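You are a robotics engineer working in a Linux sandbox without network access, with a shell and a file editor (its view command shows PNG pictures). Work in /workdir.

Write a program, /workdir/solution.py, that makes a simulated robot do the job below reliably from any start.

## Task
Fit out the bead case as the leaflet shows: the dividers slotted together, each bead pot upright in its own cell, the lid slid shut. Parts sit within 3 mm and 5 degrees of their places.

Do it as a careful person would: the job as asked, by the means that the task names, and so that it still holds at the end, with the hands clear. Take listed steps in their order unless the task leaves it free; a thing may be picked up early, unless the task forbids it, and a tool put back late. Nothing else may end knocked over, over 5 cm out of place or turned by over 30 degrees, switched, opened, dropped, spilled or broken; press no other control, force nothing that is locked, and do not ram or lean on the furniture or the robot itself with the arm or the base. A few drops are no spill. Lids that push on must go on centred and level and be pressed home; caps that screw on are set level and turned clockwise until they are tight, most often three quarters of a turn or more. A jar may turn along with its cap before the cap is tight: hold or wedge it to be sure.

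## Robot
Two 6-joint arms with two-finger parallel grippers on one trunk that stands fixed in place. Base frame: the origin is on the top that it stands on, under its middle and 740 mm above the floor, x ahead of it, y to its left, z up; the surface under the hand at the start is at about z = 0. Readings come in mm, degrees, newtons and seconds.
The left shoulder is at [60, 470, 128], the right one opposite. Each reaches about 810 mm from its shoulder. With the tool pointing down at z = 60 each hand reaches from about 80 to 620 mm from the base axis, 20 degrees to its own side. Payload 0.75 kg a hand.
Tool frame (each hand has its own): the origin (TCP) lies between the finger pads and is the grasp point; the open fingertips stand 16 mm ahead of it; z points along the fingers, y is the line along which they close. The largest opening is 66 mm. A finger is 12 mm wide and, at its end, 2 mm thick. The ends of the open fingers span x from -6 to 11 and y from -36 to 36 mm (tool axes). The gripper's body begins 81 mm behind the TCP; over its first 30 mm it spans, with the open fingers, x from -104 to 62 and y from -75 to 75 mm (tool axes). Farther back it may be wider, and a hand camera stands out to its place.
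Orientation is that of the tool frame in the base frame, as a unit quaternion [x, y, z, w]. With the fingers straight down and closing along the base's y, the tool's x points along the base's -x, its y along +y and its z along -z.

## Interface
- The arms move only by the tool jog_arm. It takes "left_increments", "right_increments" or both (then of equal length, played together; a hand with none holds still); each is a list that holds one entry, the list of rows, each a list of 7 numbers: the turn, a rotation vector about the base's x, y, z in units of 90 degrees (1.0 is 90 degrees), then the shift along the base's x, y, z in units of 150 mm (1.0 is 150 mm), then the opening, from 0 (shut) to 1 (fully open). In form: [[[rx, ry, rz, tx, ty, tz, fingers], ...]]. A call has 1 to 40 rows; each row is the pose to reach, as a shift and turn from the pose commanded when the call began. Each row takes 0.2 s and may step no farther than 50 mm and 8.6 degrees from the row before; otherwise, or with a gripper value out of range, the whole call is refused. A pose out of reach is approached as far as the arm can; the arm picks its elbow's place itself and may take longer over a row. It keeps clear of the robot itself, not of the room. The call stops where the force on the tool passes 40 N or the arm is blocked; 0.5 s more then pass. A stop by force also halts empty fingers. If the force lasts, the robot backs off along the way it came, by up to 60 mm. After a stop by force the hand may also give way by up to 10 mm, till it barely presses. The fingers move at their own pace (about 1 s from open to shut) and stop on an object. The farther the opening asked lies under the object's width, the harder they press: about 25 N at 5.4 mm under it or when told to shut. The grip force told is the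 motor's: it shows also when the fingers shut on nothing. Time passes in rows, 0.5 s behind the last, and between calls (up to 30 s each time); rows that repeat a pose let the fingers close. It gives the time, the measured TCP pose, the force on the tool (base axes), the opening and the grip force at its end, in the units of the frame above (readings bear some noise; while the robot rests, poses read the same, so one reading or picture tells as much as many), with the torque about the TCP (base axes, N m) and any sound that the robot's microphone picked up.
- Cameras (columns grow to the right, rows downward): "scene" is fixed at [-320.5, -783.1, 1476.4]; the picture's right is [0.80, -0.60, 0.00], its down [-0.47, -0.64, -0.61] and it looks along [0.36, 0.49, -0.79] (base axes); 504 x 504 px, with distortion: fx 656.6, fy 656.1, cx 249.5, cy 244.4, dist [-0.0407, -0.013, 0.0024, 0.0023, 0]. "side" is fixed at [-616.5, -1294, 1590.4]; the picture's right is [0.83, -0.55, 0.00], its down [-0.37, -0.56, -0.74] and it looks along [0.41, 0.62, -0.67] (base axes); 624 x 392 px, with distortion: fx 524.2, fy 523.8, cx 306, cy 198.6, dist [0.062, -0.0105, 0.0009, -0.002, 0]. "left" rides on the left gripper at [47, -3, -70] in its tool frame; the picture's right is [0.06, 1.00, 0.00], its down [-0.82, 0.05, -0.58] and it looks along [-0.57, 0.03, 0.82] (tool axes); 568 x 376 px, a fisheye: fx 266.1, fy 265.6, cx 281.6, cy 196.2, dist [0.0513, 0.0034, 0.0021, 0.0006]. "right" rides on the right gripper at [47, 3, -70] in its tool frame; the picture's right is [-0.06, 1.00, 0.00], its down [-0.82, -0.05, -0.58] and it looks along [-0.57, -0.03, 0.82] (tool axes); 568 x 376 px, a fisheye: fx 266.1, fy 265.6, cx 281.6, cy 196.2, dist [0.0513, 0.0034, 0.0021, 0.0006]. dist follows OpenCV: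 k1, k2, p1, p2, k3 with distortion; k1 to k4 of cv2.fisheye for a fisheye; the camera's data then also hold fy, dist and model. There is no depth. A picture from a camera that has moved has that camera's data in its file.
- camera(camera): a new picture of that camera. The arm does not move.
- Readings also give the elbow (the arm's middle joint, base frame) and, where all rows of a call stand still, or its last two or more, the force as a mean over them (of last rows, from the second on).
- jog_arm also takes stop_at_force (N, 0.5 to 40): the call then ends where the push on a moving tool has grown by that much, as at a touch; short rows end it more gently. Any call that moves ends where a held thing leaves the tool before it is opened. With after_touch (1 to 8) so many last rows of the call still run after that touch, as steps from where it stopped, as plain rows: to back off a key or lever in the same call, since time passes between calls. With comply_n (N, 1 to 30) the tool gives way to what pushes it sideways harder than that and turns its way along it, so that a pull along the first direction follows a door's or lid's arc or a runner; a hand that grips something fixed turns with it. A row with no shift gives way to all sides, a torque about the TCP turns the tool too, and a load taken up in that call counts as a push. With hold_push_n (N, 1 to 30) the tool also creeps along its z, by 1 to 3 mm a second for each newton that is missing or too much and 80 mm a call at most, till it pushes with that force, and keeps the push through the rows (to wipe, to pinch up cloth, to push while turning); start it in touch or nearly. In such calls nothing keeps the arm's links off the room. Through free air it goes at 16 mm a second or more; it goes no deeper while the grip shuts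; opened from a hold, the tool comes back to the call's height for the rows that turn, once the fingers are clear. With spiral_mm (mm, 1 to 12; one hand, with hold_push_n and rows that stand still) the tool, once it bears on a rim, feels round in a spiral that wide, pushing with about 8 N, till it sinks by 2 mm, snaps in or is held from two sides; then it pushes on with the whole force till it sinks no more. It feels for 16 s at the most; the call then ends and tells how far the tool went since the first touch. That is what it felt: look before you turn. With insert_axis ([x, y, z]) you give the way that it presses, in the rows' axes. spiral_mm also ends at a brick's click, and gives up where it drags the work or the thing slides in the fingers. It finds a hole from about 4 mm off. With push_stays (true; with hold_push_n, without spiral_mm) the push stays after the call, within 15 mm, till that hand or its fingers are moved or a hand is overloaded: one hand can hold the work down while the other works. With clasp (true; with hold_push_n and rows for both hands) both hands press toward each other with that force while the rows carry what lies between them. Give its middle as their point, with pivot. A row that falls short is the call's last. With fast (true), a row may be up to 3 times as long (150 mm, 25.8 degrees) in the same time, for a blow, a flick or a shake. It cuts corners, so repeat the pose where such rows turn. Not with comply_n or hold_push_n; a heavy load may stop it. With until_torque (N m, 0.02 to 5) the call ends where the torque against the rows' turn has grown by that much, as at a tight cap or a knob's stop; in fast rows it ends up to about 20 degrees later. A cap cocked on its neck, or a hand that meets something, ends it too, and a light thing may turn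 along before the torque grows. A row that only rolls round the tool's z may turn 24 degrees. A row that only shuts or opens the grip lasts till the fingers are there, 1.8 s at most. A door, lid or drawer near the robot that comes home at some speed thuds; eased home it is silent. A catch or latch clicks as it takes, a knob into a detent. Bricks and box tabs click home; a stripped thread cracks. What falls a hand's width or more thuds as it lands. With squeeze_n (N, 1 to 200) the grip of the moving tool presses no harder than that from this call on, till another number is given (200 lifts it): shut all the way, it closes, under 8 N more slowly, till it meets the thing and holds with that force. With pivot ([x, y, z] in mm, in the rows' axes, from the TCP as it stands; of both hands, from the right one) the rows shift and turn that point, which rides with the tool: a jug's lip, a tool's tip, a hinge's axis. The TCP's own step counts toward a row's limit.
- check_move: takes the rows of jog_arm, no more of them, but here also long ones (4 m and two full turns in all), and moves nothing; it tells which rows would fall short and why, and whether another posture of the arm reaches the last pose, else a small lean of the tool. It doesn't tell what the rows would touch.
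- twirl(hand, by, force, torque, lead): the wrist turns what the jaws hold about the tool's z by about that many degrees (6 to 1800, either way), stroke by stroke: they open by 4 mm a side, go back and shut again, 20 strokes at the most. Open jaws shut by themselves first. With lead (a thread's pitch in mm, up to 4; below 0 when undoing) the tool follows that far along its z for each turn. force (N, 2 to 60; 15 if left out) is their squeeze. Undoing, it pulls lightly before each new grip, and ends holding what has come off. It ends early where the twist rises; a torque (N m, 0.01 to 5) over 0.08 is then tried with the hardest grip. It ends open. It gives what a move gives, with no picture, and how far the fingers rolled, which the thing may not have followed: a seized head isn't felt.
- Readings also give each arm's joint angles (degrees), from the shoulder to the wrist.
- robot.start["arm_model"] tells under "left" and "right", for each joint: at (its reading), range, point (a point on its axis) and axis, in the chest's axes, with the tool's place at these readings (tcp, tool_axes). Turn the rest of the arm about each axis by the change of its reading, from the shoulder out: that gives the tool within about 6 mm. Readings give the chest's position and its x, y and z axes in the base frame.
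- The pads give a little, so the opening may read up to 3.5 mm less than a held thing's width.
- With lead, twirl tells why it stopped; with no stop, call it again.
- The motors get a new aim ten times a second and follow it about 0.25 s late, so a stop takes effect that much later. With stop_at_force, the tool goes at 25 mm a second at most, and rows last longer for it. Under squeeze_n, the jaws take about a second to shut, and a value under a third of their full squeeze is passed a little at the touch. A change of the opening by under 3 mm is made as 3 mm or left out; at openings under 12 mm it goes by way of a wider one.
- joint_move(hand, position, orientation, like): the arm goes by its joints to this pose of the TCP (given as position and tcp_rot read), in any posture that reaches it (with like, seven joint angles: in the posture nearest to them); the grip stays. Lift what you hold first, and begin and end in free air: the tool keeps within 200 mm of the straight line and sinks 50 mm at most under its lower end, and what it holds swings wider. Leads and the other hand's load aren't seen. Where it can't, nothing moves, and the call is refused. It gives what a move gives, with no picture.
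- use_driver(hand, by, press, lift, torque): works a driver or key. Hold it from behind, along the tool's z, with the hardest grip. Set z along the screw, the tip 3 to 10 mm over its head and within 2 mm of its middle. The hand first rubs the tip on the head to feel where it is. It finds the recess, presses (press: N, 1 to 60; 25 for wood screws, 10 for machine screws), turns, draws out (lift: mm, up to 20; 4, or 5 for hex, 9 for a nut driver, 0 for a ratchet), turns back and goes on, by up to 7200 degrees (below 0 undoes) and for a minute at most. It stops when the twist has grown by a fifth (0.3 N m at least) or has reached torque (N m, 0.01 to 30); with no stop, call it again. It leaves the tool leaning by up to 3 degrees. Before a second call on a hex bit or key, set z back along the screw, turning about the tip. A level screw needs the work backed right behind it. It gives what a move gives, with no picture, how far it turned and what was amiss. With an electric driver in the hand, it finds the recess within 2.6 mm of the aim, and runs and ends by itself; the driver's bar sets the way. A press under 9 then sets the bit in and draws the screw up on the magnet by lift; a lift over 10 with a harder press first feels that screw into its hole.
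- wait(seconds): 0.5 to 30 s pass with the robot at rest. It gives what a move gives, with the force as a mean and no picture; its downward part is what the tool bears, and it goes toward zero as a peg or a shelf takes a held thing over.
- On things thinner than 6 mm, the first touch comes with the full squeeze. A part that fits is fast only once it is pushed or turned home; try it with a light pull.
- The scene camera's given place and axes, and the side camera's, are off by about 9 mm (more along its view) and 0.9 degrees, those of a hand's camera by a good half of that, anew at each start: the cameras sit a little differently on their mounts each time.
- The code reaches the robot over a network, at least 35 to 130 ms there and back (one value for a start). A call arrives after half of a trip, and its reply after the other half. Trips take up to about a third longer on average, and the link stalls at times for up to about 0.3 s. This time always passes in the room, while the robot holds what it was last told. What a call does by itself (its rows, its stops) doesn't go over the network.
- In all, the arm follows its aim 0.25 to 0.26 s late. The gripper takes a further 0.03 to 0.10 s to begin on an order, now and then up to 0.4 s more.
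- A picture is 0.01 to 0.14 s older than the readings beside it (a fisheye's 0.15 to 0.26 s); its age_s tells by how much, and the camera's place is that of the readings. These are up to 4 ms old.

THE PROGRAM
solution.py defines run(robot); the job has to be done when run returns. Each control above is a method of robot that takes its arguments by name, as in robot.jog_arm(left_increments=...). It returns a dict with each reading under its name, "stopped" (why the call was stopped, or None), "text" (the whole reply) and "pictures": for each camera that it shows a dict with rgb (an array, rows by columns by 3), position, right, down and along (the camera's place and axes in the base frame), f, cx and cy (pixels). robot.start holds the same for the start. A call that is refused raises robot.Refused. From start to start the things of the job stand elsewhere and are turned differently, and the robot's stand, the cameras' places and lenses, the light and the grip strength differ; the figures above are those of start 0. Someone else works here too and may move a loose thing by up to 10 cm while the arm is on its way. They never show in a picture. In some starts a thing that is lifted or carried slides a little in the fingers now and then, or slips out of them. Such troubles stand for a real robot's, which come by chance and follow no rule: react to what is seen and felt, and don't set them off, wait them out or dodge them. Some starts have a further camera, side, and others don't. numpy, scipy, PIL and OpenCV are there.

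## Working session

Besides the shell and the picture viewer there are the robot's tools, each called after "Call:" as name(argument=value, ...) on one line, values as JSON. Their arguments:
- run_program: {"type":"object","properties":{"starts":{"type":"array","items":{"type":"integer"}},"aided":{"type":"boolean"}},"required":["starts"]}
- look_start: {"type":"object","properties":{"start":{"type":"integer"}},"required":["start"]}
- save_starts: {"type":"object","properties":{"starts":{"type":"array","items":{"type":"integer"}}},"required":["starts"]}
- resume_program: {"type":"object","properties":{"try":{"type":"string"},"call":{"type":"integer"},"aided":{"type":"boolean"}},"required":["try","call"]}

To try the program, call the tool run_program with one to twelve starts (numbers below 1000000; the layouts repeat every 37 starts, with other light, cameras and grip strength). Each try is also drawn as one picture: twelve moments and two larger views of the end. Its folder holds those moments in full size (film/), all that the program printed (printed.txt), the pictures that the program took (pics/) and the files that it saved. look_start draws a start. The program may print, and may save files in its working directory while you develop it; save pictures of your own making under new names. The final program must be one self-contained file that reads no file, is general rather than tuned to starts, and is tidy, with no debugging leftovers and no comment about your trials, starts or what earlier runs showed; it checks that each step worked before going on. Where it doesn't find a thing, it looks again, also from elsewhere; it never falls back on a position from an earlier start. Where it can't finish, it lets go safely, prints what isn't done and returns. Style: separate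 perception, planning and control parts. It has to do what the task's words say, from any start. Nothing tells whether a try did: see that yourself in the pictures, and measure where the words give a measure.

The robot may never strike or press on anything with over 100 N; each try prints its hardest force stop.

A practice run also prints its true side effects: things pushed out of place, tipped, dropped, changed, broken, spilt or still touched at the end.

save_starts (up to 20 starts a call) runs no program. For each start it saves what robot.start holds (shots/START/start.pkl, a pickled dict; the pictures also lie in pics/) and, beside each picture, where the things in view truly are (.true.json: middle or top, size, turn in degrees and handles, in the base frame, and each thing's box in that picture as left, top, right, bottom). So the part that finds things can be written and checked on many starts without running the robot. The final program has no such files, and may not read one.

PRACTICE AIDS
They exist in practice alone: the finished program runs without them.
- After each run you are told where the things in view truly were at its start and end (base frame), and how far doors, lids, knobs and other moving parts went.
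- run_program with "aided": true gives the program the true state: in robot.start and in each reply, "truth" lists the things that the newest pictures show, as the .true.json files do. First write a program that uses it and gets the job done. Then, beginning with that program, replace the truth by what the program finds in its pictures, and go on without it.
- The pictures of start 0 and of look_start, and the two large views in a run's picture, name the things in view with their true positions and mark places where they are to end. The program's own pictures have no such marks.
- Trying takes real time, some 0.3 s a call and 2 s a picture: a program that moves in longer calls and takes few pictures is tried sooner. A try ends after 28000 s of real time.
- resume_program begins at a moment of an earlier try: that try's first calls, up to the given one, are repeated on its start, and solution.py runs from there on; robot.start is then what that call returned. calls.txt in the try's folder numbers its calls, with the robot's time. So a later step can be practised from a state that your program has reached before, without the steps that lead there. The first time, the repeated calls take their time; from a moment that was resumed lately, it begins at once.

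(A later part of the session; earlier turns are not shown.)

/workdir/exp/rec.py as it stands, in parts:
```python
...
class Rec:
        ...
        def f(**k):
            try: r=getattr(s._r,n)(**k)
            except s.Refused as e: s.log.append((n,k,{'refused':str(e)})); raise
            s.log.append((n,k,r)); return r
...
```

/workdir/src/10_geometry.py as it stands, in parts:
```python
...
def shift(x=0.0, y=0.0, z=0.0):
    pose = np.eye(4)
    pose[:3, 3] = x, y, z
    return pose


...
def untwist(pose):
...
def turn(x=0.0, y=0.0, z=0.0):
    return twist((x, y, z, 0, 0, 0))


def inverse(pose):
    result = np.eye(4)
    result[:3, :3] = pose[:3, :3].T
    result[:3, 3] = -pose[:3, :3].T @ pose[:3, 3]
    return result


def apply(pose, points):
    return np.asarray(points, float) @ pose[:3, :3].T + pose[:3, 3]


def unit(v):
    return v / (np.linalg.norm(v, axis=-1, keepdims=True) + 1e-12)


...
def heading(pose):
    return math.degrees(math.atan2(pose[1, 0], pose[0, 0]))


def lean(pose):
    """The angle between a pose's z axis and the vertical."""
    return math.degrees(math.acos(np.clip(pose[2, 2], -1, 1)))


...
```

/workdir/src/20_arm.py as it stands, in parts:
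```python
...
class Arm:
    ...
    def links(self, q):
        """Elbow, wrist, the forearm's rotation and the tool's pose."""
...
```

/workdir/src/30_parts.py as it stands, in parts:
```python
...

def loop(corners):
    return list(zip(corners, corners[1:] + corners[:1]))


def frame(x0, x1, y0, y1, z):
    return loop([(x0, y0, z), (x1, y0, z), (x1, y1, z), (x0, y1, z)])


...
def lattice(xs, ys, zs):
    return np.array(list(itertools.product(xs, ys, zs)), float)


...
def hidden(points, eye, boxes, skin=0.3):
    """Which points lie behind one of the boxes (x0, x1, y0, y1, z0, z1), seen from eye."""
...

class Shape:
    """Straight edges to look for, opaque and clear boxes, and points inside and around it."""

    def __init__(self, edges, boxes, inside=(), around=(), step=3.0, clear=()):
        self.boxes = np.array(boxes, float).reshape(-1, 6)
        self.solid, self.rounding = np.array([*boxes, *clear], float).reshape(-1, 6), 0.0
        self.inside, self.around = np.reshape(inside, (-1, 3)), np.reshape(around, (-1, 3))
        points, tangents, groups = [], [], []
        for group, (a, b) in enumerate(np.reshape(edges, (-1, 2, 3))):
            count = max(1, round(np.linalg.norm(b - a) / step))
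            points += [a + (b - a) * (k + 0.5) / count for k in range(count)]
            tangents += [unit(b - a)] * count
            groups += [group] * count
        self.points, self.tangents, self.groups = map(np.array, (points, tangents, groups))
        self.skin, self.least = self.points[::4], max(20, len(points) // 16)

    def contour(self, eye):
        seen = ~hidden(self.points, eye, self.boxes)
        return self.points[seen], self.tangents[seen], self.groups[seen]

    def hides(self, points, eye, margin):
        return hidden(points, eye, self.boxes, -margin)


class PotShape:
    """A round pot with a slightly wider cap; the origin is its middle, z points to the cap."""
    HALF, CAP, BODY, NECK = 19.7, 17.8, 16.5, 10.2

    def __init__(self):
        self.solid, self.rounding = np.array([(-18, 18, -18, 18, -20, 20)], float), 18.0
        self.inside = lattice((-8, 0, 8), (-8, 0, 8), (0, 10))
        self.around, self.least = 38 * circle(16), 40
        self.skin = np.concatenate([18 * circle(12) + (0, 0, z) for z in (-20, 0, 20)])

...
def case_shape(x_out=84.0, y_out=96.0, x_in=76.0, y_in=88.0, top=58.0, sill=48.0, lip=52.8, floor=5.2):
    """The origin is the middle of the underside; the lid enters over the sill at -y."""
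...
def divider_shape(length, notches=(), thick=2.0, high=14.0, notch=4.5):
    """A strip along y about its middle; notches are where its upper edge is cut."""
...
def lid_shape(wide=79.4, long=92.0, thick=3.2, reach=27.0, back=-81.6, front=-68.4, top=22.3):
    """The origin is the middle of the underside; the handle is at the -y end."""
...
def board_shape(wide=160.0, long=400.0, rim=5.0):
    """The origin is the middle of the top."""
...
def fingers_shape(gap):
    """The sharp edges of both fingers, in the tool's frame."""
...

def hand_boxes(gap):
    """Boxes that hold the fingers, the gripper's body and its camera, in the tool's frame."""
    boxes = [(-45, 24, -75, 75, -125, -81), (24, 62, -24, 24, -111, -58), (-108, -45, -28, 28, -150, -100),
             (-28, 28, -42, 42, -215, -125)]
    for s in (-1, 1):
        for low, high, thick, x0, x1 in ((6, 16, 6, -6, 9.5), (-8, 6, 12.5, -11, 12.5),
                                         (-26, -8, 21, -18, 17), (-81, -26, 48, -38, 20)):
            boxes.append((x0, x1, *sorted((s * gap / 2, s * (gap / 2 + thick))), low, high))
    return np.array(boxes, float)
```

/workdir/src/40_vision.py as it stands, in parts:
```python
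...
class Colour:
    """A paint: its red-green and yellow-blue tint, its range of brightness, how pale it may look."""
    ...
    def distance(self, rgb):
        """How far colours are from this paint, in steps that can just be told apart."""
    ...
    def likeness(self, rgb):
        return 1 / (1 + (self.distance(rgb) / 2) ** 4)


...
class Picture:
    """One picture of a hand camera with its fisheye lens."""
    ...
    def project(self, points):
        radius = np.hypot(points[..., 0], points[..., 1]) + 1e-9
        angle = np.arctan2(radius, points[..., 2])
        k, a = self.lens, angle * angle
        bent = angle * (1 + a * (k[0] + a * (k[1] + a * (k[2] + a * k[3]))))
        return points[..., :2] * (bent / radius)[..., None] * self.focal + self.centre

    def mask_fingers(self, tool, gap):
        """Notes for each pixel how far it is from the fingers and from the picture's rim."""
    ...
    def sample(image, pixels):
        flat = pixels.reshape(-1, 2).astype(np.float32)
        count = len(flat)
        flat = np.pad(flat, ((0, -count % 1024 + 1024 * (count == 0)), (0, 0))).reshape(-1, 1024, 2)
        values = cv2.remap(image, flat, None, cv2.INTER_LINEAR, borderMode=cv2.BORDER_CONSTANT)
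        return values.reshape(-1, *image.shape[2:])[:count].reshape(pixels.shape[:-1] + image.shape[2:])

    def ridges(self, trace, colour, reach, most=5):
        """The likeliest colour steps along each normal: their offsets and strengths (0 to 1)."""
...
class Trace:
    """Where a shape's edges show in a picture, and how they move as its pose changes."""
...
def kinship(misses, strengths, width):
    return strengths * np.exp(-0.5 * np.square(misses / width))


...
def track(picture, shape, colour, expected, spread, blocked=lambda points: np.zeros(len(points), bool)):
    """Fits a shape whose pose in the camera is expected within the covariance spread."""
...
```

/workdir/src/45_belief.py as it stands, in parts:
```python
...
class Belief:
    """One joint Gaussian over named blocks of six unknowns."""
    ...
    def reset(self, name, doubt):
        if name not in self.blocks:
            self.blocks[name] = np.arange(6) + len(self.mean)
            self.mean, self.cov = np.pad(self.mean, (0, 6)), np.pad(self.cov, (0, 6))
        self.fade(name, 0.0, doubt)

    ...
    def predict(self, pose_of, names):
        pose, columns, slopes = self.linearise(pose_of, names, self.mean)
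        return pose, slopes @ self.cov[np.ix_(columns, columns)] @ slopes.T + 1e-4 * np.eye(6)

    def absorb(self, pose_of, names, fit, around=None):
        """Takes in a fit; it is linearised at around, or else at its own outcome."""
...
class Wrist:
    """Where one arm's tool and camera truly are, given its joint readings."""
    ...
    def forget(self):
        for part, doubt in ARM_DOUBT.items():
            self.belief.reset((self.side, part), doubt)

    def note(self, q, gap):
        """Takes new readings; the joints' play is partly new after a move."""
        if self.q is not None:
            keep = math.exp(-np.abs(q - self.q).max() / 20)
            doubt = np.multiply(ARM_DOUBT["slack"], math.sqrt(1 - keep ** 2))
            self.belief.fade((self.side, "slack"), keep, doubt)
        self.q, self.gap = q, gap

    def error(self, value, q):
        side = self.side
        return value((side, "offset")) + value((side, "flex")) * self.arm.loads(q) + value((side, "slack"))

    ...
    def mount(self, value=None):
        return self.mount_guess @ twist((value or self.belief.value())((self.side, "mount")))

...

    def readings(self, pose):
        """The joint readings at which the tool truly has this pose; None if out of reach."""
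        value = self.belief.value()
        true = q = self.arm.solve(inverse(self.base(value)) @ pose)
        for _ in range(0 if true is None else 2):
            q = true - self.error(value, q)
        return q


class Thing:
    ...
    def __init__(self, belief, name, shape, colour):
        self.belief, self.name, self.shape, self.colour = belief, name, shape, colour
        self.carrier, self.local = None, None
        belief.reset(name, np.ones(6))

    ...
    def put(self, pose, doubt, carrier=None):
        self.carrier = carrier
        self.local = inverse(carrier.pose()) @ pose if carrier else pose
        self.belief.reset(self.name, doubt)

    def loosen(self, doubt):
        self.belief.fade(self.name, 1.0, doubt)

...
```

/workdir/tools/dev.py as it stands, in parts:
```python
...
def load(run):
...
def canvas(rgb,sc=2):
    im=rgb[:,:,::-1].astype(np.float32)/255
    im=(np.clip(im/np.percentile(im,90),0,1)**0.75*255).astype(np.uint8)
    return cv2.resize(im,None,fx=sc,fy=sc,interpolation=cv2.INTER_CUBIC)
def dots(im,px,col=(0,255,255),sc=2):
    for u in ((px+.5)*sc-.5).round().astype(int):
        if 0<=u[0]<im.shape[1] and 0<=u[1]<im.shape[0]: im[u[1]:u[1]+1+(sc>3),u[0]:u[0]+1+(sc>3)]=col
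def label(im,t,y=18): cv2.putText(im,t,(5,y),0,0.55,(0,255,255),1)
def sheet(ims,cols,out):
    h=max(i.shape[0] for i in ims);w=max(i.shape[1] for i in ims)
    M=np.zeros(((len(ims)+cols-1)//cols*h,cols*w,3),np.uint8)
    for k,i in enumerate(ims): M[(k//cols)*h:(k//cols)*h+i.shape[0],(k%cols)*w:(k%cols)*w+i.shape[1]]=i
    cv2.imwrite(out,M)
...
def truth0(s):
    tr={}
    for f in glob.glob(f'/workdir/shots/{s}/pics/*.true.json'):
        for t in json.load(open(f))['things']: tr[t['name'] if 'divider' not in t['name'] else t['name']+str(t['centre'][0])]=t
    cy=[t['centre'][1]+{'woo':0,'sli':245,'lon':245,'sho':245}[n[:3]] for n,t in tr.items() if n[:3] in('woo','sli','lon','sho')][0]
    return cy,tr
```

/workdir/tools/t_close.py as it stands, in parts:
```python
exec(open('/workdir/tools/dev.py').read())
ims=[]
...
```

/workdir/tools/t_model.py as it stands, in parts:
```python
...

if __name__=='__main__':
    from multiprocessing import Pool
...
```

View /workdir/view/a.png

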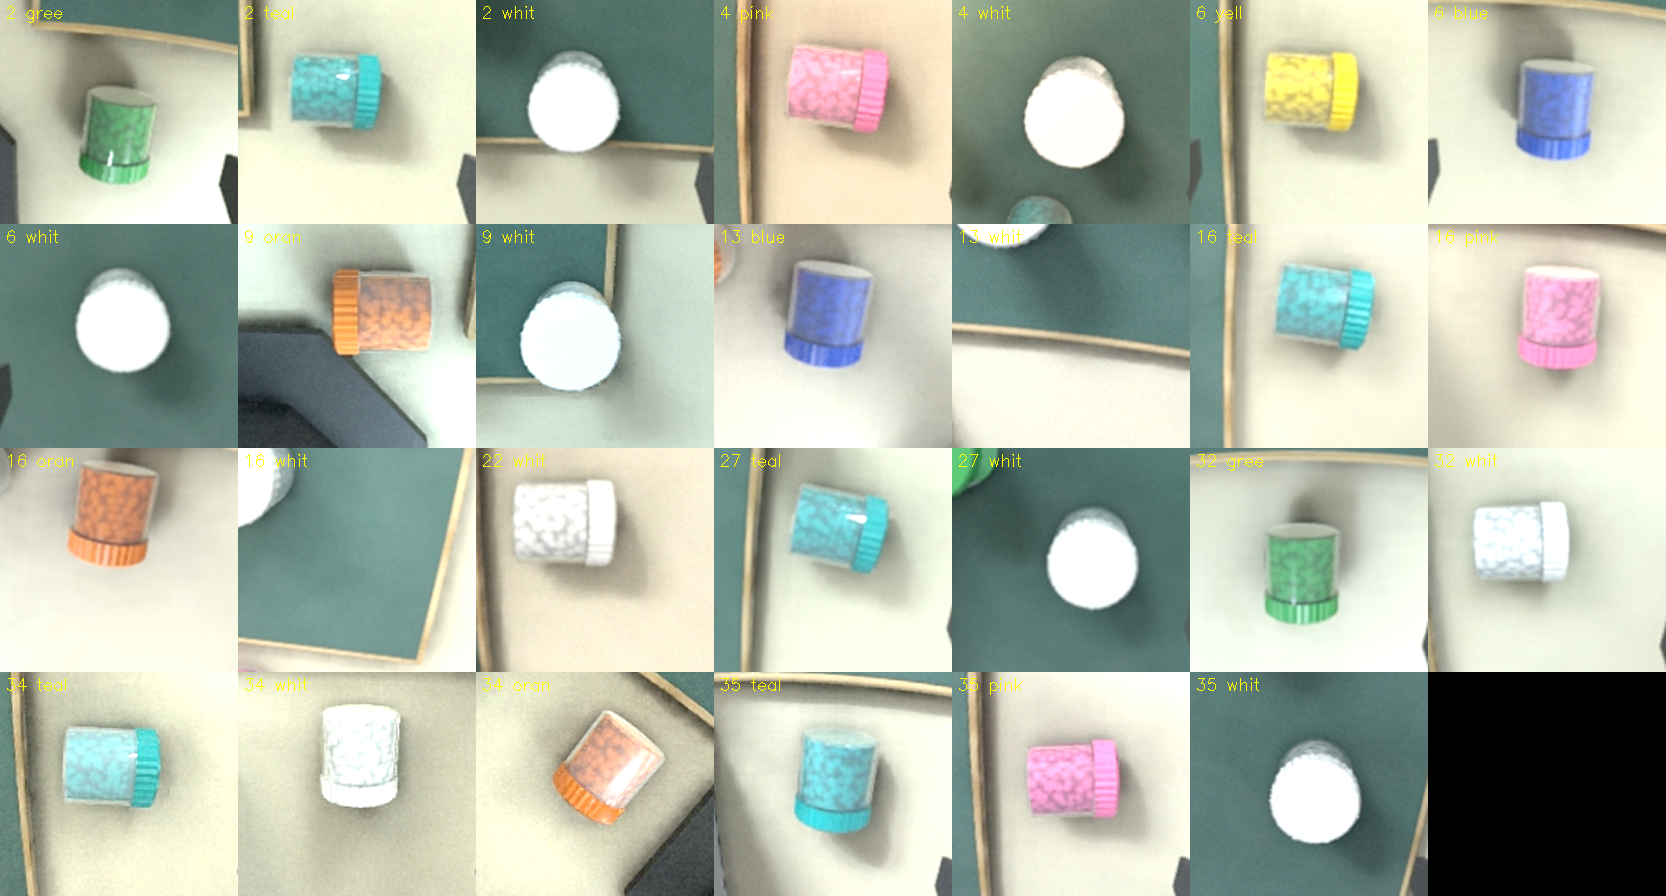

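```bash
cd /workdir && python3 - <<'E'
import re
p='src/30_parts.py'; s=open(p).read()
s=s.replace('''class Shape:
    """Straight edges to look for, opaque and clear boxes, and points inside and around it."""

    def __init__(self, edges, boxes, inside=(), around=(), step=3.0, clear=()):
        self.boxes = np.array(boxes, float).reshape(-1, 6)
        self.solid, self.rounding = np.array([*boxes, *clear], float).reshape(-1, 6), 0.0
        self.inside, self.around = np.reshape(inside, (-1, 3)), np.reshape(around, (-1, 3))
''','''class Solid:
    """Opaque and clear boxes; their corners are rounded about the z axis."""

    def __init__(self, boxes, rounding=0.0, clear=()):
        self.boxes = np.array(boxes, float).reshape(-1, 6)
        self.solid, self.rounding = np.array([*boxes, *clear], float).reshape(-1, 6), rounding
        low, high = self.solid[:, 0::2].min(0, initial=0), self.solid[:, 1::2].max(0, initial=0)
        self.middle, self.radius = (low + high) / 2, np.linalg.norm(high - low) / 2

    def hides(self, points, eye, margin):
        return hidden(points, eye, self.boxes, -margin)


def post(radius, low, high):
    return Solid([(-radius, radius, -radius, radius, low, high)], radius)


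class Solids:
    """Placed solids, ready for measuring distances to them."""

    def __init__(self, placed):
        prisms = [(inverse(pose @ shift(*(box[0::2] + box[1::2]) / 2))[:3], (box[1::2] - box[0::2]) / 2, solid.rounding)
                  for pose, solid in placed for box in solid.solid]
        self.frames, self.halves, self.roundings = map(np.array, zip(*prisms))

    def distances(self, points, which=slice(None)):
        frames, roundings = self.frames[which], self.roundings[which, None]
        beyond = np.abs(frames[:, :, :3] @ points.T + frames[:, :, 3:]) - self.halves[which, :, None]
        x, y, z = beyond[:, 0] + roundings, beyond[:, 1] + roundings, beyond[:, 2]
        flat = np.hypot(np.maximum(x, 0), np.maximum(y, 0)) + np.minimum(np.maximum(x, y), 0) - roundings
        return np.hypot(np.maximum(flat, 0), np.maximum(z, 0)) + np.minimum(np.maximum(flat, z), 0)

    def gap(self, points, most=60.0):
        """The least distance of the points to a solid; below zero inside one."""
        middle = points.mean(0)
        near = self.distances(middle[None])[:, 0] < most + np.linalg.norm(points - middle, axis=1).max()
        return float(self.distances(points, near).min(initial=most))


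class Shape(Solid):
    """A solid with straight edges to look for, and points inside and around it."""

    def __init__(self, edges, boxes, inside=(), around=(), step=3.0, clear=()):
        super().__init__(boxes, clear=clear)
        self.inside, self.around = np.reshape(inside, (-1, 3)), np.reshape(around, (-1, 3))
''')
s=s.replace('''        return self.points[seen], self.tangents[seen], self.groups[seen]

    def hides(self, points, eye, margin):
        return hidden(points, eye, self.boxes, -margin)
''','''        return self.points[seen], self.tangents[seen], self.groups[seen]
''')
s=s.replace("class PotShape:","class PotShape(Solid):").replace("""        self.solid, self.rounding = np.array([(-18, 18, -18, 18, -20, 20)], float), 18.0
""","""        super().__init__([(-18, 18, -18, 18, -20, 20)], 18.0)
""")
s=s[:s.index('def hand_boxes')]+'''def hand_solid(gap):
    """The fingers, the gripper's body and its camera, in the tool's frame."""
    boxes = list(HAND_BODY)
    for s in (-1, 1):
        for low, high, thick, x0, x1 in ((6, 16, 6, -6, 9.5), (-8, 6, 12.5, -11, 12.5),
                                         (-26, -8, 21, -18, 17), (-81, -26, 48, -38, 20)):
            boxes.append((x0, x1, *sorted((s * gap / 2, s * (gap / 2 + thick))), low, high))
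    return Solid(boxes)


@functools.cache
def hand_skin(gap):
    """Points on the fingers and points on the gripper's body, in the tool's frame."""
    fingers = []
    for depth in (0, 3, 6, 10, 14, 17, 20, 24, 28, 33, 38, 44, 52, 62, 72, 84):
        inner, outer = 0.1 * depth, min(1.4 + 0.46 * depth + 0.6 * max(depth - 42, 0), 46)
        xs = np.linspace(-2.4 - 0.364 * depth, min(7.6 + 0.194 * depth, 20), 3)
        fingers += list(lattice(xs, [s * (gap / 2 + y) for s in (-1, 1) for y in (inner, outer)], [TIP[2] - depth]))
    body = [lattice(*(np.linspace(a, b, round((b - a) / 24) + 1) for a, b in np.reshape(box, (3, 2)))) for box in HAND_BODY]
    return np.array(fingers), np.concatenate(body)


def limb(a, b):
    """A pose at a whose z axis points to b."""
    along = unit(b - a)
    side = unit(np.cross((0.01, 0, 1), along))
    pose = shift(*a)
    pose[:3, :3] = np.c_[side, np.cross(along, side), along]
    return pose
'''
s=s.replace('''

def loop(corners):''','''
TIP = np.array([2.6, 0.0, 15.7])
HAND_BODY = [(-45, 24, -75, 75, -125, -81), (24, 62, -24, 24, -111, -58), (-108, -45, -28, 28, -150, -100),
             (-28, 28, -42, 42, -215, -125)]


def loop(corners):''',1)
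open(p,'w').write(s)

p='src/45_belief.py'; s=open(p).read()
s=s.replace('''    def readings(self, pose):''','''    def solids(self, q, gap):
        """The hand, the forearm and the upper arm as placed solids."""
        value = self.belief.value()
        base = self.base(value)
        elbow, wrist, _, tool = self.arm.links(q + self.error(value, q))
        return [(base @ tool, hand_solid(gap)), (base @ limb(elbow, wrist), post(36, -45, 325)),
                (base @ limb(self.arm.shoulder, elbow), post(45, -40, 330))]

    def readings(self, pose):''')
s=s.replace('''        self.carrier, self.local = None, None
''','''        self.carrier, self.local, self.last_seen = None, None, None
''')
s=s.replace('''    def loosen(self, doubt):''','''    def lose(self):
        self.last_seen = self.pose()[:3, 3]
        self.carrier, self.local = None, None

    def loosen(self, doubt):''')
open(p,'w').write(s)
E
cat > src/50_world.py <<'E'
# ======================================================================================
# Perception: finding the things of the job
# ======================================================================================

SIDES = ("left", "right")
BOARD_TOP, CASE_FLOOR, DIVIDER_HIGH, LID_REST = 12.0, 5.2, 14.0, 8.0
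WOOD_RGB = np.array([162.0, 138.0, 103.0])
WOOD, GREEN_MAT = Colour(0.062, 0.12, 25, 255, 0.75), Colour(-0.09, -0.016, 15, 100, 0.6)
PALE_WOOD, DARK_WOOD = Colour(0.02, 0.067, 60, 255, 0.8), Colour(0.07, 0.075, 0, 95, 0.5)
POT_COLOURS = {"red": Colour(0.38, 0.17, 20, 255, 0.45), "orange": Colour(0.235, 0.255, 30, 255, 0.5),
               "yellow": Colour(0.07, 0.32, 40, 255, 0.45), "green": Colour(-0.28, 0.08, 25, 255, 0.35),
               "teal": Colour(-0.26, -0.13, 30, 255, 0.38), "blue": Colour(-0.075, -0.31, 25, 255, 0.4),
               "purple": Colour(0.115, -0.22, 25, 255, 0.45), "pink": Colour(0.205, 0.015, 50, 255, 0.5),
               "white": Colour(-0.006, 0.002, 85, 255)}
CASE_RIM = np.r_[lattice((-80, 80), np.linspace(-80, 80, 9), (58,)), lattice(np.linspace(-70, 70, 9), (92,), (58,))]


def level_doubt(across, about):
    """The doubt about a thing that stands on a level top."""
    return np.array([0.05, 0.05, about, across, across, 0.1])


def lying_doubt(across, about):
    """The doubt about a pot on its side; its own x axis points down."""
    return np.array([about, 1.0, 0.1, 0.3, across, across])


def free_doubt(across, about):
    return np.array([about] * 3 + [across] * 3, float)


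def is_pot(thing):
    return isinstance(thing.shape, PotShape)


class View:
    """A hand camera's picture together with the arms' readings at that moment."""

    def __init__(self, world, side, data):
        self.side, self.data, self.wrist = side, data, world.wrists[side]
        self.q, self.gap = self.wrist.q, self.wrist.gap
        self.other = world.wrists[world.other(side)]
        self.other_q, self.other_gap = self.other.q, self.other.gap
        self.develop(world.gains[side])

    def develop(self, gains):
        self.gains, self.picture = gains, Picture(self.data, gains)
        self.picture.mask_fingers(inverse(self.wrist.mount()), self.gap)

    def camera(self, value=None):
        return self.wrist.camera(value, self.q)

    def locate(self, points, blocked=None):
        """The pixels of points in the room, and which of them show."""
        in_view = apply(inverse(self.camera()), points)
        pixels = self.picture.project(in_view)
        seen = (Picture.sample(self.picture.room, pixels) > 2) & (in_view[..., 2] > 20)
        if blocked:
            seen[seen] = ~blocked(in_view[seen])
        return pixels, seen


class Mosaic:
    """Several views laid over each other on level planes, within a region (x0, x1, y0, y1)."""

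    def __init__(self, world, views, region, step):
        self.views, self.step, self.planes = views, step, {}
        self.xs, self.ys = np.arange(region[0], region[1], step), np.arange(region[2], region[3], step)
        self.screens = [world.screen(view, None) for view in views]

    def plane(self, z):
        """For each sighting of a grid point: the point's number, its colour and a weight."""
        if z not in self.planes:
            points, sightings = lattice(self.xs, self.ys, [z]), []
            for view, blocked in zip(self.views, self.screens):
                pixels, seen = view.locate(points, blocked)
                distances = np.linalg.norm(points[seen] - view.camera()[:3, 3], axis=1)
                sightings.append((np.flatnonzero(seen), Picture.sample(view.picture.rgb, pixels[seen]),
                                  np.minimum(1, (300 / distances) ** 3)))
            self.planes[z] = [np.concatenate(column) for column in zip(*sightings)]
        return self.planes[z]

    def sweep(self, thing, height, yaws, most):
        """The level poses that best suit a thing's colour, the best first."""
        inside, around, size = thing.shape.inside, thing.shape.around, (len(self.xs), len(self.ys))
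        points = np.r_[inside, around]
        shares = np.r_[np.full(len(inside), 1 / len(inside)), np.full(len(around), -0.7 / max(len(around), 1))]
        rim = math.ceil(np.hypot(*points[:, :2].T).max() / self.step) + 1
        scores = np.zeros((len(yaws), *size))
        for z in np.unique(points[:, 2]):
            numbers, colours, weights = self.plane(height + z)
            total = np.bincount(numbers, weights * (thing.colour.likeness(colours) - 0.2), math.prod(size))
            layer = np.pad((total / (0.3 + np.bincount(numbers, weights, math.prod(size)))).reshape(size), rim)
            chosen = points[:, 2] == z
            for k, yaw in enumerate(yaws):
                cells = np.rint(apply(turn(z=yaw), points[chosen])[:, :2] / self.step).astype(int) + rim
                for (i, j), share in zip(cells, shares[chosen]):
                    scores[k] += share * layer[i:i + size[0], j:j + size[1]]
        poses, apart_by = [], np.clip(np.ptp(inside, axis=0)[:2] * 0.7, 22, 60) * (0.6 if thing.shape.slim else 1, 1)
        while len(poses) < most and scores.max() > 0.08:
            k, i, j = np.unravel_index(np.argmax(scores), scores.shape)
            poses.append(shift(self.xs[i], self.ys[j], height) @ turn(z=yaws[k]))
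            offsets = apply(inverse(poses[-1]), lattice(self.xs, self.ys, [0]))[:, :2] / apart_by
            scores[:, np.linalg.norm(offsets, axis=1).reshape(size) < 1] = -1
        return poses


class World:
    """Everything that the program knows of the room, learnt from the hand cameras."""

    def __init__(self, arms):
        self.belief = Belief()
        self.wrists = {side: Wrist(self.belief, side, arms[side]) for side in SIDES}
        self.gains, self.casts = {side: np.ones(3) for side in SIDES}, {side: [] for side in SIDES}
        thing = functools.partial(Thing, self.belief)
        self.case, self.board = thing("case", case_shape(), WOOD), thing("board", board_shape(), GREEN_MAT)
        self.lid = thing("lid", lid_shape(), DARK_WOOD)
        self.long = [thing(f"long divider {k}", divider_shape(174.6, (-30, 30)), PALE_WOOD) for k in (1, 2)]
        self.short = [thing(f"short divider {k}", divider_shape(150.4), DARK_WOOD) for k in (1, 2)]
        self.pots = [thing(f"{name} pot", PotShape(), colour) for name, colour in POT_COLOURS.items()]
        self.parts = [*self.long, *self.short, self.lid, *self.pots]

    @staticmethod
    def other(side):
        return SIDES[side == "left"]

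    def placed(self, *without):
        """The loose things whose places are known, as placed solids."""
        return [(thing.pose(), thing.shape) for thing in (self.case, *self.parts)
                if thing.local is not None and thing not in without]

    def screen(self, view, thing):
        """A test for points, in the camera's frame, that the other arm or another thing hides."""
        back = inverse(view.camera())
        placed = [(back @ pose, solid) for pose, solid in self.placed(thing) + view.other.solids(view.other_q, view.other_gap)]
        placed = [(inverse(pose), apply(pose, solid.middle), solid) for pose, solid in placed]

        def blocked(points):
            result, rays = np.zeros(len(points), bool), unit(points)
            for relation, middle, solid in placed:
                near = np.flatnonzero(middle @ middle - np.maximum(rays @ middle, 0) ** 2 < solid.radius ** 2)
                if len(near):
                    result[near] |= solid.hides(apply(relation, points[near]), relation[:3, 3], 0.4)
            return result
        return blocked

    @staticmethod
    def relation(view, thing):
        """A thing's pose in a camera as a function of the unknowns, and the blocks it uses."""
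        names = list(dict.fromkeys([*view.wrist.names, (view.side, "mount"), *thing.names]))
        return (lambda value: inverse(view.camera(value)) @ thing.pose(value)), names

    def see(self, view, thing, roam=None, enough=0.5):
        """Fits a thing that may have moved by roam. Gives the fit's quality, None if out of view."""
        if not view.locate(apply(thing.pose(), thing.shape.skin))[1].any():
            return None
        pose_of, names = self.relation(view, thing)
        expected, spread = self.belief.predict(pose_of, names)
        search = functools.partial(track, view.picture, thing.shape, thing.colour, expected, blocked=self.screen(view, thing))
        fit, moved = search(1.5 * spread), False
        if fit is None:
            return None
        if roam is not None and fit.quality < 0.75:
            wider = search(1.5 * spread + np.diag(np.square(roam)))
            if wider and wider.count > 0.6 * fit.count and wider.quality > fit.quality + 0.08:
                fit, moved = wider, True
        if fit.count < thing.shape.least:
            return None
        if fit.quality >= enough:
            if moved:
                thing.loosen(roam)
            self.belief.absorb(pose_of, names, fit)
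        return fit.quality

    def see_fingers(self, view):
        """Learns how the camera sits on the hand from the fingers in its picture."""
        pose_of, names = (lambda value: inverse(view.wrist.mount(value))), [(view.side, "mount")]
        fit = track(Picture(view.data), fingers_shape(view.gap), WOOD, *self.belief.predict(pose_of, names))
        if fit is None or fit.quality < 0.5:
            return False
        self.belief.absorb(pose_of, names, fit)
        view.develop(view.gains)
        return True

    def balance(self, view):
        """Learns a camera's colour cast from the case's rim."""
        pixels, seen = view.locate(apply(self.case.pose(), CASE_RIM))
        colours = Picture.sample(view.picture.rgb, pixels[seen]) / view.gains
        if len(colours) > 8 and np.median(colours, 0).max() < 240:
            gains = WOOD_RGB / np.median(colours, 0)
            self.casts[view.side].append(gains / gains.mean())
            self.gains[view.side] = np.median(self.casts[view.side], 0)

    def recalibrate(self, views):
        """Fits all views anew and learns the arms' errors again, linearised at what is known now."""
        facts, now = [], self.belief.value()
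        for view in views:
            view.develop(self.gains[view.side])
            pose_of, names = (lambda value, wrist=view.wrist: inverse(wrist.mount(value))), [(view.side, "mount")]
            if view.gap > 60 and sum(fact[2] == names for fact in facts) < 3:
                fit = track(Picture(view.data), fingers_shape(view.gap), WOOD, pose_of(now), np.eye(6))
                facts.append((view, pose_of, names, fit))
            for thing, doubt in ((self.case, free_doubt(3.5, 0.85)), (self.board, free_doubt(1.7, 0.4))):
                pose_of, names = self.relation(view, thing)
                fit = track(view.picture, thing.shape, thing.colour, pose_of(now), np.diag(doubt ** 2), self.screen(view, thing))
                facts.append((view, pose_of, names, fit))
        readings = [(wrist, wrist.q, wrist.gap) for wrist in self.wrists.values()]
        for _ in range(2):
            around = self.belief.mean.copy()
            for wrist in self.wrists.values():
                wrist.forget()
            for thing in (self.case, self.board):
                self.belief.reset(thing.name, level_doubt(30, 10))
            for view, pose_of, names, fit in facts:
                view.wrist.note(view.q, view.gap)
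                if fit is not None and fit.quality > 0.58 and fit.count > 60:
                    self.belief.absorb(pose_of, names, fit, around)
            for wrist, q, gap in readings:
                wrist.note(q, gap)

    def adopt(self, thing, guesses, views, enough=0.5, good=1.0, looks=3):
        """Tries guesses (pose, doubt) in the nearest views and keeps the best; gives its quality."""
        saved = best = thing.local, thing.carrier, self.belief.mean, self.belief.cov
        best_quality = 0.0
        for pose, doubt in guesses:
            self.belief.mean, self.belief.cov = saved[2].copy(), saved[3].copy()
            thing.put(pose, doubt)
            middle, seen = apply(pose, thing.shape.inside.mean(0)), {}
            for view in sorted(views, key=lambda view: np.linalg.norm(view.camera()[:3, 3] - middle)):
                quality = self.see(view, thing, enough=0.35)
                seen.update({} if quality is None else {view: quality})
                if len(seen) == looks or max(seen.values(), default=1) < (0.25, 0.4)[len(seen) > 1]:
                    break
            quality = np.mean(list(seen.values())) - 0.05 / len(seen) if seen else 0.0
            if quality > max(best_quality, enough) and self.plausible(thing, seen):
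                best, best_quality = (thing.local, None, self.belief.mean, self.belief.cov), quality
                if quality >= good:
                    break
        thing.local, thing.carrier, self.belief.mean, self.belief.cov = best
        return best_quality

    def plausible(self, thing, views):
        """A part lies within no other, and a pot has its own colour."""
        if thing not in self.parts:
            return True
        if Solids(self.placed(thing)).gap(apply(thing.pose(), thing.shape.inside)) < (4 if thing.shape.slim else 1):
            return False
        paints = [paint for view in views if (paint := self.paint(view, thing)) is not None] if is_pot(thing) else []
        return not paints or min(self.pots, key=lambda pot: pot.colour.distance(np.array(paints)).mean()) is thing

    def paint(self, view, pot):
        """The colour that a pot shows; None if it is mostly hidden."""
        pixels, seen = view.locate(apply(pot.pose(), pot.shape.inside), self.screen(view, pot))
        return np.median(Picture.sample(view.picture.rgb, pixels[seen]), 0) if seen.mean() > 0.8 else None

    def cap_evidence(self, view, pot):
        """Above zero if the end that is taken for the cap has the neck line and no beads."""
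        eye = apply(inverse(pot.pose()), view.camera()[:3, 3])
        angles = math.atan2(eye[1], eye[0]) + np.linspace(-0.8, 0.8, 25)
        heights = np.arange(6.0, 17.1, 0.5)
        marks = []
        for end in (1, -1):
            points = np.array([[(17 * math.cos(a), 17 * math.sin(a), end * z) for z in heights] for a in angles])
            pixels, seen = view.locate(apply(pot.pose(), points))
            if not seen.all():
                return 0.0
            change = np.diff(np.log(Picture.sample(view.picture.rgb, pixels) + 10), axis=1)
            common = change.mean(0)
            marks.append(np.abs(common[heights[1:] < 13]).mean() - np.abs(change - common)[:, heights[1:] > 12].mean())
        return 100 * (marks[0] - marks[1])

    def ground(self, point):
        """The height of what lies under a point: the case's floor, the board or the table."""
        for thing, half, height in ((self.case, (76, 88), BOARD_TOP + CASE_FLOOR), (self.board, (160, 400), BOARD_TOP)):
            if (np.abs(apply(inverse(thing.pose()), point)[:2]) < half).all():
                return height
        return 0.0

    def pot_guesses(self, point, across=5.0):
        """A pot near a point may stand or lie."""
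        place = shift(point[0], point[1], self.ground(point))
        lying = [(place @ shift(z=17.7) @ turn(z=yaw) @ turn(y=90), lying_doubt(across, 18)) for yaw in range(0, 360, 45)]
        return [(place @ shift(z=20), level_doubt(across, 0.1)), *lying]

    def find(self, things, views, region):
        """Looks through views for things whose places are not known."""
        mosaic = Mosaic(self, views, region, 3.5)
        yaws = heading(self.board.pose()) + np.arange(-12, 13, 4)
        for thing in things:
            if is_pot(thing):
                guesses = [guess for pose in mosaic.sweep(thing, 24, [0], 3) for guess in self.pot_guesses(pose[:3, 3])]
            else:
                height = BOARD_TOP + (LID_REST if thing is self.lid else DIVIDER_HIGH)
                guesses = [(pose, level_doubt(4, 2.5)) for pose in mosaic.sweep(thing, height, yaws, 8)]
            self.found = self.adopt(thing, guesses, views, enough=0.42, good=0.68)
            print("  %s %.2f" % (thing.name, self.found), end="")
E
python3 - <<'E'
p='/workdir/src/30_parts.py'; s=open(p).read()
s=s.replace('''        self.middle, self.radius = (low + high) / 2, np.linalg.norm(high - low) / 2
''','''        self.middle, self.radius = (low + high) / 2, np.linalg.norm(high - low) / 2
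        self.slim = high[0] - low[0] < 10
''')
open(p,'w').write(s)
E
cat > tools/t_world.py <<'E'
exec(open('/workdir/tools/dev.py').read())
from multiprocessing import Pool
import io,contextlib
def build(run):
    start,arms,ps=load(run); w=World(arms); V=[]; out=[]; t0=time.time()
    for p in ps:
        for h in SIDES: w.wrists[h].note(p['q'][h],p['gap'][h])
        v=View(w,p['side'],p['data']); v.tag=p['tag']; v.truth=p['truth']
        if p['call']==0: assert w.see_fingers(v); continue
        V.append(v)
        if p['tag']=='over' and w.case.local is None:
            c=Mosaic(w,[v],(60,570,-370,420),5.).sweep(w.case,12,range(-24,25,6),2); q=w.adopt(w.case,[(x,level_doubt(15,5)) for x in c],[v],looks=1); out.append('case %.2f'%q); w.balance(v)
        elif p['tag'] in('over','cal'):
            q=w.see(v,w.case,enough=.58); out.append('%.2f'%q)
            if q>.58: w.balance(v)
    cal=[v for v in V if v.tag in('over','cal','rack','survey')]
    for v in V: v.develop(w.gains[v.side])
    c=w.case.pose(); b=Mosaic(w,cal,(c[0,3]-260,c[0,3]+260,c[1,3]-560,c[1,3]+560),5.).sweep(w.board,12,heading(c)+np.arange(-6,7,2),1); out.append('board %.2f'%w.adopt(w.board,[(x,level_doubt(6,1.5)) for x in b],cal,looks=6))
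    w.recalibrate(cal); out.append('t%.0f'%(time.time()-t0))
    return start,w,V,cal,out
def one(run):
    start,w,V,cal,out=build(run); c=w.case.pose(); rel=lambda t:untwist(inverse(c)@t.pose())[2:]; t0=time.time()
    out.append('board'+str(rel(w.board))); x,y=c[:2,3]; f=io.StringIO()
    with contextlib.redirect_stdout(f): w.find(w.parts,cal,(x-270,x+290,y-480,y+560))
    out.append('\n '+' '.join(x for x in f.getvalue().split() if x[0]=='0')+' t%.0f'%(time.time()-t0))
    for t,xs in zip(w.parts,[(62,94)]*2+[(126,158)]*2+[(-48,)]):
        if t.local is None or min(abs(rel(t)[1]-np.array(xs)))>3 or abs(rel(t)[2]+245)>3: out.append('\n  BAD %s %s'%(t.name,t.local is not None and rel(t)))
    tr={t['name']:t for v in V[:-4] for t in v.truth}; cy=tr['wooden bead case']['centre'][1]; es=[]
    for t in w.pots:
        T=tr[t.name.replace(' ',' bead ')]
        if t.local is None: out.append('\n  %s NOT FOUND %s BAD'%(t.name,T['centre'])); continue
        p=inverse(c)@t.pose(); e=p[:3,3]+(305,cy,12)-T['centre']; es.append(np.abs(e).max())
        if np.abs(e).max()>6 or abs(lean(p)-T['tilt'])>20: out.append('\n  BAD %s err %s lean %.0f/%d'%(t.name,e,lean(p),T['tilt']))
    out.append('maxerr %s'%np.array(es).round(1))
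    for v in V:
        if v.tag.startswith('close'):
            t=[p for p in w.pots if p.name[:4]==(v.tag[6:9]+' ' if 'red' in v.tag else v.tag[6:10])][0]
            if t.local is None: continue
            p=t.pose(); ly=lean(p)>45; res=[]
            for g in(p,p@turn(x=180)):
                q=w.adopt(t,[(g,lying_doubt(2,8) if ly else level_doubt(2,.1))],[v],.1); res.append('%.2f cap %.1f'%(q,w.cap_evidence(v,t)))
            t.put(p,level_doubt(2,1)); pa=w.paint(v,t); out.append('\n    %s %s ax %s'%(t.name,'lying' if ly else 'up',p[:2,2].round(1))+str(res)+(' d%.1f'%t.colour.distance(pa) if pa is not None else ''))
    print(run,*out,flush=True)
if __name__=='__main__': Pool(2).map(one,['runs/012_start%s'%s for s in sys.argv[1:]],1)
E
export OMP_NUM_THREADS=1; time python3 tools/t_world.py 2 34 4 6 9 13 16 22 27 32 35
```

```text
runs/012_start2 case 0.75 0.77 0.76 0.74 0.78 0.74 0.80 0.78 0.59 0.72 0.76 0.72 0.72 0.75 0.79 0.71 board 0.75 t33 board[  0.01  19.64 -29.8    0.22] 
 0.81 0.84 0.69 0.65 0.67 0.57 0.70 0.75 0.45 0.47 0.71 0.58 0.72 0.71 t92 maxerr [2.8 3.4 2.6 3.2 2.1 3.2 1.8 2.8 2.8] 
    green pot lying ax [-1.  0.]['0.34 cap 3.4', '0.29 cap -2.7'] d0.2 
    teal pot lying ax [0. 1.]['0.39 cap 3.5', '0.37 cap -3.3'] d0.3 
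    white pot up ax [-0. -0.]['0.59 cap 1.5', '0.35 cap -0.9'] d0.4 
    red pot up ax [ 0. -0.]['0.59 cap 0.4', '0.30 cap 0.5'] d0.1
runs/012_start34 case 0.66 0.76 0.73 0.75 0.78 0.72 0.80 0.78 0.78 0.84 0.79 0.82 0.84 0.79 0.81 0.84 board 0.70 t30 board[  0.01  19.51 -29.6    0.12] 
 0.73 0.74 0.62 0.46 0.65 0.70 0.56 0.67 0.44 0.60 0.64 0.53 0.76 0.60 t140 maxerr [0.2 1.  0.2 0.4 0.1 0.6 0.6 0.3 0.7] 
    teal pot lying ax [0. 1.]['0.55 cap 3.2', '0.46 cap -3.0'] d0.2 
    white pot lying ax [1.  0.1]['0.54 cap 5.1', '0.39 cap -5.3'] d0.4 
    orange pot lying ax [0.1 1. ]['0.39 cap 2.5', '0.31 cap -2.2'] d0.7 
    yellow pot up ax [-0.  0.]['0.56 cap 0.7', '0.35 cap 0.1'] d0.2
runs/012_start4 case 0.75 0.77 0.74 0.80 0.73 0.76 0.77 0.76 0.66 0.79 0.77 0.79 0.76 0.77 0.81 0.76 board 0.78 t31 board[  0.01  19.66 -29.71   0.27] 
 0.82 0.82 0.68 0.63 0.71 0.51 0.44 0.46 0.00 0.00 0.00 0.64 0.47 0.63 t139 
  green pot NOT FOUND [193.0, 254.0, 32.0] BAD 
  teal pot NOT FOUND [433.0, 201.0, 32.0] BAD 
  blue pot NOT FOUND [121.0, -17.0, 18.0] BAD maxerr [0.9 2.6 1.1 1.1 1.8 1.3] 
    pink pot lying ax [0. 1.]['0.53 cap 3.6', '0.36 cap -3.2'] d0.2 
    white pot up ax [-0. -0.]['0.56 cap 1.0', '0.30 cap -1.0'] d1.0
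runs/012_start6 case 0.73 0.76 0.80 0.79 0.79 0.76 0.79 0.79 0.68 0.69 0.72 0.70 0.70 0.73 0.72 0.70 board 0.76 t36 board[ -0.01  19.65 -29.84   0.16] 
 0.82 0.80 0.68 0.56 0.65 0.49 0.43 0.45 0.00 0.00 0.50 0.62 0.55 0.67 t121 
  green pot NOT FOUND [117.0, -1.0, 18.0] BAD 
  teal pot NOT FOUND [468.0, 229.0, 32.0] BAD maxerr [0.7 1.9 1.  1.1 1.7 1.1 1.5] 
    yellow pot lying ax [-0.  1.]['0.35 cap 4.7', '0.28 cap -4.7'] d0.1 
    blue pot lying ax [-1.  0.]['0.39 cap 3.0', '0.29 cap -2.6'] d0.1 
    white pot up ax [-0. -0.]['0.67 cap 1.2', '0.38 cap -1.0'] d0.3
runs/012_start9 case 0.76 0.78 0.74 0.78 0.72 0.75 0.83 0.74 0.80 0.73 0.81 0.77 0.75 0.78 0.81 0.77 board 0.70 t37 board[  0.01  19.64 -29.6    0.26] 
 0.78 0.82 0.71 0.64 0.72 0.59 0.59 0.73 0.00 0.00 0.77 0.65 0.73 0.61 t78 
  green pot NOT FOUND [118.0, -123.0, 18.0] BAD 
  teal pot NOT FOUND [334.0, 231.0, 32.0] BAD maxerr [1.5 2.1 1.8 1.7 1.1 1.5 1.6] 
    orange pot lying ax [-0.1  1. ]['0.35 cap 2.2', '0.24 cap -2.2'] d0.7 
    white pot up ax [-0. -0.]['0.52 cap 0.8', '0.38 cap -0.3'] d0.4 
    blue pot up ax [-0.  0.]['0.57 cap 0.2', '0.49 cap -0.3'] d0.2
runs/012_start13 case 0.71 0.77 0.78 0.79 0.82 0.76 0.77 0.81 0.73 0.73 0.74 0.72 0.71 0.74 0.76 0.72 board 0.71 t24 board[  0.03  19.76 -29.74   0.28] 
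 0.81 0.83 0.71 0.62 0.61 0.53 0.00 0.70 0.00 0.50 0.00 0.48 0.67 0.68 t121 
  orange pot NOT FOUND [136.0, 186.0, 20.0] BAD 
  green pot NOT FOUND [124.0, -96.0, 18.0] BAD 
  blue pot NOT FOUND [117.0, 123.0, 18.0] BAD maxerr [1.7 2.  2.  1.2 2.5 2.3] 
    white pot up ax [-0. -0.]['0.00 cap -0.0', '0.00 cap -0.0'] d5.9 
    teal pot up ax [-0. -0.]['0.40 cap -0.4', '0.28 cap 0.1'] d0.1
runs/012_start16 case 0.74 0.79 0.77 0.81 0.81 0.78 0.79 0.80 0.74 0.73 0.75 0.76 0.71 0.74 0.76 0.71 board 0.66 t41 board[ -0.    19.54 -29.8    0.  ] 
 0.74 0.71 0.55 0.56 0.66 0.62 0.43 0.74 0.52 0.43 0.00 0.61 0.43 0.75 t107 
  blue pot NOT FOUND [142.0, 231.0, 20.0] BAD maxerr [1.9 3.3 2.2 2.3 2.3 2.8 2.1 2.1] 
    teal pot lying ax [0. 1.]['0.43 cap 3.1', '0.38 cap -2.9'] d0.3 
    pink pot lying ax [1.  0.1]['0.42 cap 4.8', '0.28 cap -4.7'] d0.1 
    orange pot lying ax [-1.   0.1]['0.35 cap 5.6', '0.28 cap -5.8'] d0.3 
    white pot up ax [-0. -0.]['0.00 cap -0.0', '0.00 cap -0.0'] d5.5
Still running in the background as job /tmp/bash_jobs.1000/ac68d5489eb9 (pid 3592).
```

```bash
cd /workdir && sleep 200; cat /tmp/bash_jobs.1000/ac68d5489eb9/stdout | tail -32; cat > tools/t_build.py <<'E'
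exec(open('/workdir/tools/t_world.py').read().split("def one")[0])
def one(s):
    start,w,V,cal,out=build('runs/012_start%s'%s)
    pickle.dump(dict(mean=w.belief.mean,cov=w.belief.cov,gains=w.gains,case=w.case.local,board=w.board.local),open('view/world_%s.pkl'%s,'wb'))
if __name__=='__main__': Pool(2).map(one,sys.argv[1:],1)
E
cat >> tools/dev.py <<'E'
def world(s):
    start,arms,ps=load('/workdir/runs/012_start%s'%s); w=World(arms); d=pickle.load(open('/workdir/view/world_%s.pkl'%s,'rb')); V=[]
    w.belief.mean,w.belief.cov,w.gains,w.case.local,w.board.local=d['mean'],d['cov'],d['gains'],d['case'],d['board']
    for p in ps:
        for h in SIDES: w.wrists[h].note(p['q'][h],p['gap'][h])
        v=View(w,p['side'],p['data']); v.tag=p['tag']; v.truth=p['truth']
        if p['call']: V.append(v)
    return start,w,V
E
export OMP_NUM_THREADS=1; time python3 tools/t_build.py 2 34 4 6 9 13 16 22 27 32 35
```

```text
 0.81 0.83 0.71 0.62 0.61 0.53 0.00 0.70 0.00 0.50 0.00 0.48 0.67 0.68 t121 
  orange pot NOT FOUND [136.0, 186.0, 20.0] BAD 
  green pot NOT FOUND [124.0, -96.0, 18.0] BAD 
  blue pot NOT FOUND [117.0, 123.0, 18.0] BAD maxerr [1.7 2.  2.  1.2 2.5 2.3] 
    white pot up ax [-0. -0.]['0.00 cap -0.0', '0.00 cap -0.0'] d5.9 
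    teal pot up ax [-0. -0.]['0.40 cap -0.4', '0.28 cap 0.1'] d0.1
runs/012_start16 case 0.74 0.79 0.77 0.81 0.81 0.78 0.79 0.80 0.74 0.73 0.75 0.76 0.71 0.74 0.76 0.71 board 0.66 t41 board[ -0.    19.54 -29.8    0.  ] 
 0.74 0.71 0.55 0.56 0.66 0.62 0.43 0.74 0.52 0.43 0.00 0.61 0.43 0.75 t107 
  blue pot NOT FOUND [142.0, 231.0, 20.0] BAD maxerr [1.9 3.3 2.2 2.3 2.3 2.8 2.1 2.1] 
    teal pot lying ax [0. 1.]['0.43 cap 3.1', '0.38 cap -2.9'] d0.3 
    pink pot lying ax [1.  0.1]['0.42 cap 4.8', '0.28 cap -4.7'] d0.1 
    orange pot lying ax [-1.   0.1]['0.35 cap 5.6', '0.28 cap -5.8'] d0.3 
    white pot up ax [-0. -0.]['0.00 cap -0.0', '0.00 cap -0.0'] d5.5
runs/012_start22 case 0.70 0.77 0.80 0.78 0.70 0.76 0.78 0.80 0.32 0.66 0.72 0.66 0.67 0.71 0.65 0.67 board 0.75 t28 board[ -0.    19.69 -29.8    0.09] 
 0.84 0.82 0.77 0.68 0.73 0.59 0.00 0.49 0.00 0.00 0.43 0.55 0.68 0.48 t118 
  orange pot NOT FOUND [147.0, 174.0, 20.0] BAD 
  green pot NOT FOUND [244.0, 299.0, 32.0] BAD 
  teal pot NOT FOUND [381.0, 327.0, 32.0] BAD maxerr [1.7 1.4 1.9 1.7 1.5 1.1] 
    white pot lying ax [-0.  1.]['0.39 cap 5.8', '0.36 cap -5.7'] d0.3
runs/012_start27 case 0.73 0.76 0.78 0.72 0.81 0.78 0.79 0.71 0.75 0.72 0.73 0.74 0.71 0.74 0.73 0.74 board 0.68 t37 board[  0.01  19.59 -29.73   0.1 ] 
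 0.79 0.84 0.68 0.56 0.69 0.64 0.70 0.64 0.00 0.42 0.00 0.62 0.65 0.65 t96 
  green pot NOT FOUND [244.0, 226.0, 32.0] BAD 
  blue pot NOT FOUND [130.0, 51.0, 18.0] BAD maxerr [2.4 2.  2.5 2.2 2.1 2.3 2.1] 
    teal pot lying ax [0.1 1. ]['0.41 cap 3.0', '0.36 cap -3.0'] d0.2 
    white pot up ax [-0. -0.]['0.59 cap 1.0', '0.39 cap -0.6'] d0.1 
    orange pot up ax [-0. -0.]['0.44 cap 0.3', '0.37 cap -0.4'] d0.1
runs/012_start32 case 0.77 0.81 0.80 0.76 0.82 0.78 0.83 0.80 0.63 0.70 0.72 0.75 0.76 0.70 0.72 0.74 board 0.75 t32 board[ -0.01  19.53 -29.75   0.08] 
 0.81 0.81 0.66 0.55 0.66 0.65 0.69 0.56 0.00 0.00 0.45 0.68 0.74 0.45 t94 
  green pot NOT FOUND [114.0, 248.0, 18.0] BAD 
  teal pot NOT FOUND [367.0, 369.0, 32.0] BAD maxerr [2.3 2.  2.3 1.7 2.  2.2 1.9] 
    white pot lying ax [0. 1.]['0.42 cap 5.3', '0.37 cap -5.2'] d0.3 
    yellow pot up ax [-0. -0.]['0.42 cap 0.7', '0.34 cap -0.4'] d0.0
real	2m52.557s
user	3m43.488s
sys	0m2.133s
```

```bash
cd /workdir && cat > tools/t_pot.py <<'E'
exec(open('/workdir/tools/dev.py').read())
def overlay(w,v,t,half=45,sc=3):
    pose=inverse(v.camera())@t.pose(); tr=Trace(v.picture,t.shape,pose,w.screen(v,t))
    c=v.picture.project(pose[:3,3]).astype(int); im=canvas(v.data['rgb'],sc)
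    if len(tr.pixels):
        off,st=v.picture.ridges(tr,t.colour,3); near=kinship(off,st,0.6).max(1)
        dots(im,tr.pixels[near>.5],(0,255,0),sc); dots(im,tr.pixels[(near<=.5)&(near>.2)],(0,255,255),sc); dots(im,tr.pixels[near<=.2],(0,0,255),sc)
    im=np.pad(im,((half*sc,)*2,(half*sc,)*2,(0,0))); return im[c[1]*sc:(c[1]+2*half)*sc,c[0]*sc:(c[0]+2*half)*sc].copy()
def truepose(w,T,cy):
    p=w.case.pose()@shift(*(np.array(T['centre'])-(305,cy,12)))
    if T['tilt']:
        d=np.array(T['centre'][:2])-(325,cy-30); ax=np.array([np.sign(d[0]),0]) if abs(d[0])>165 else np.array([0,1])
        y=T['yaw']+90; y+=180*(np.array([np.cos(np.radians(y)),np.sin(np.radians(y))])@ax<0); p=p@turn(z=y)@turn(y=90)
    return p
if __name__=='__main__':
    ims=[]
    for s in sys.argv[1:]:
        start,w,V=world(s); cy,tr=truth0(s); tr={t['name']:t for v in V[:-4] for t in v.truth}
        for t in w.pots:
            T=tr[t.name.replace(' ',' bead ')]
            if t.name[:3] not in('gre','tea','blu','ora'): continue
            p=truepose(w,T,cy); t.put(p,lying_doubt(2,3) if T['tilt'] else level_doubt(2,.1)); n=0
            for v in sorted(V,key=lambda v:np.linalg.norm(v.camera()[:3,3]-p[:3,3])):
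                q=w.see(v,t,enough=.1)
                if q is None: continue
                im=overlay(w,v,t,34,4); label(im,'%s %s %.2f'%(s,t.name[:4],q)); ims.append(im); n+=1
                if n==2: break
    sheet(ims,6,'view/a.png')
E
rm -f view/a.png; python3 tools/t_pot.py 4 22 6
```

```text
Traceback (most recent call last):
  File "/workdir/tools/t_pot.py", line 26, in <module>
    im=overlay(w,v,t,34,4); label(im,'%s %s %.2f'%(s,t.name[:4],q)); ims.append(im); n+=1
                            ~~~~~^^^^^^^^^^^^^^^^^^^^^^^^^^^^^^^^^^
  File "<string>", line 23, in label
cv2.error: OpenCV(4.12.0) :-1: error: (-5:Bad argument) in function 'putText'
> Overload resolution failed:
>  - Layout of the output array img is incompatible with cv::Mat
>  - Expected Ptr<cv::UMat> for argument 'img'
```

View /workdir/view/a.png

```text
The path /workdir/view/a.png does not exist. Please provide a valid path.
```

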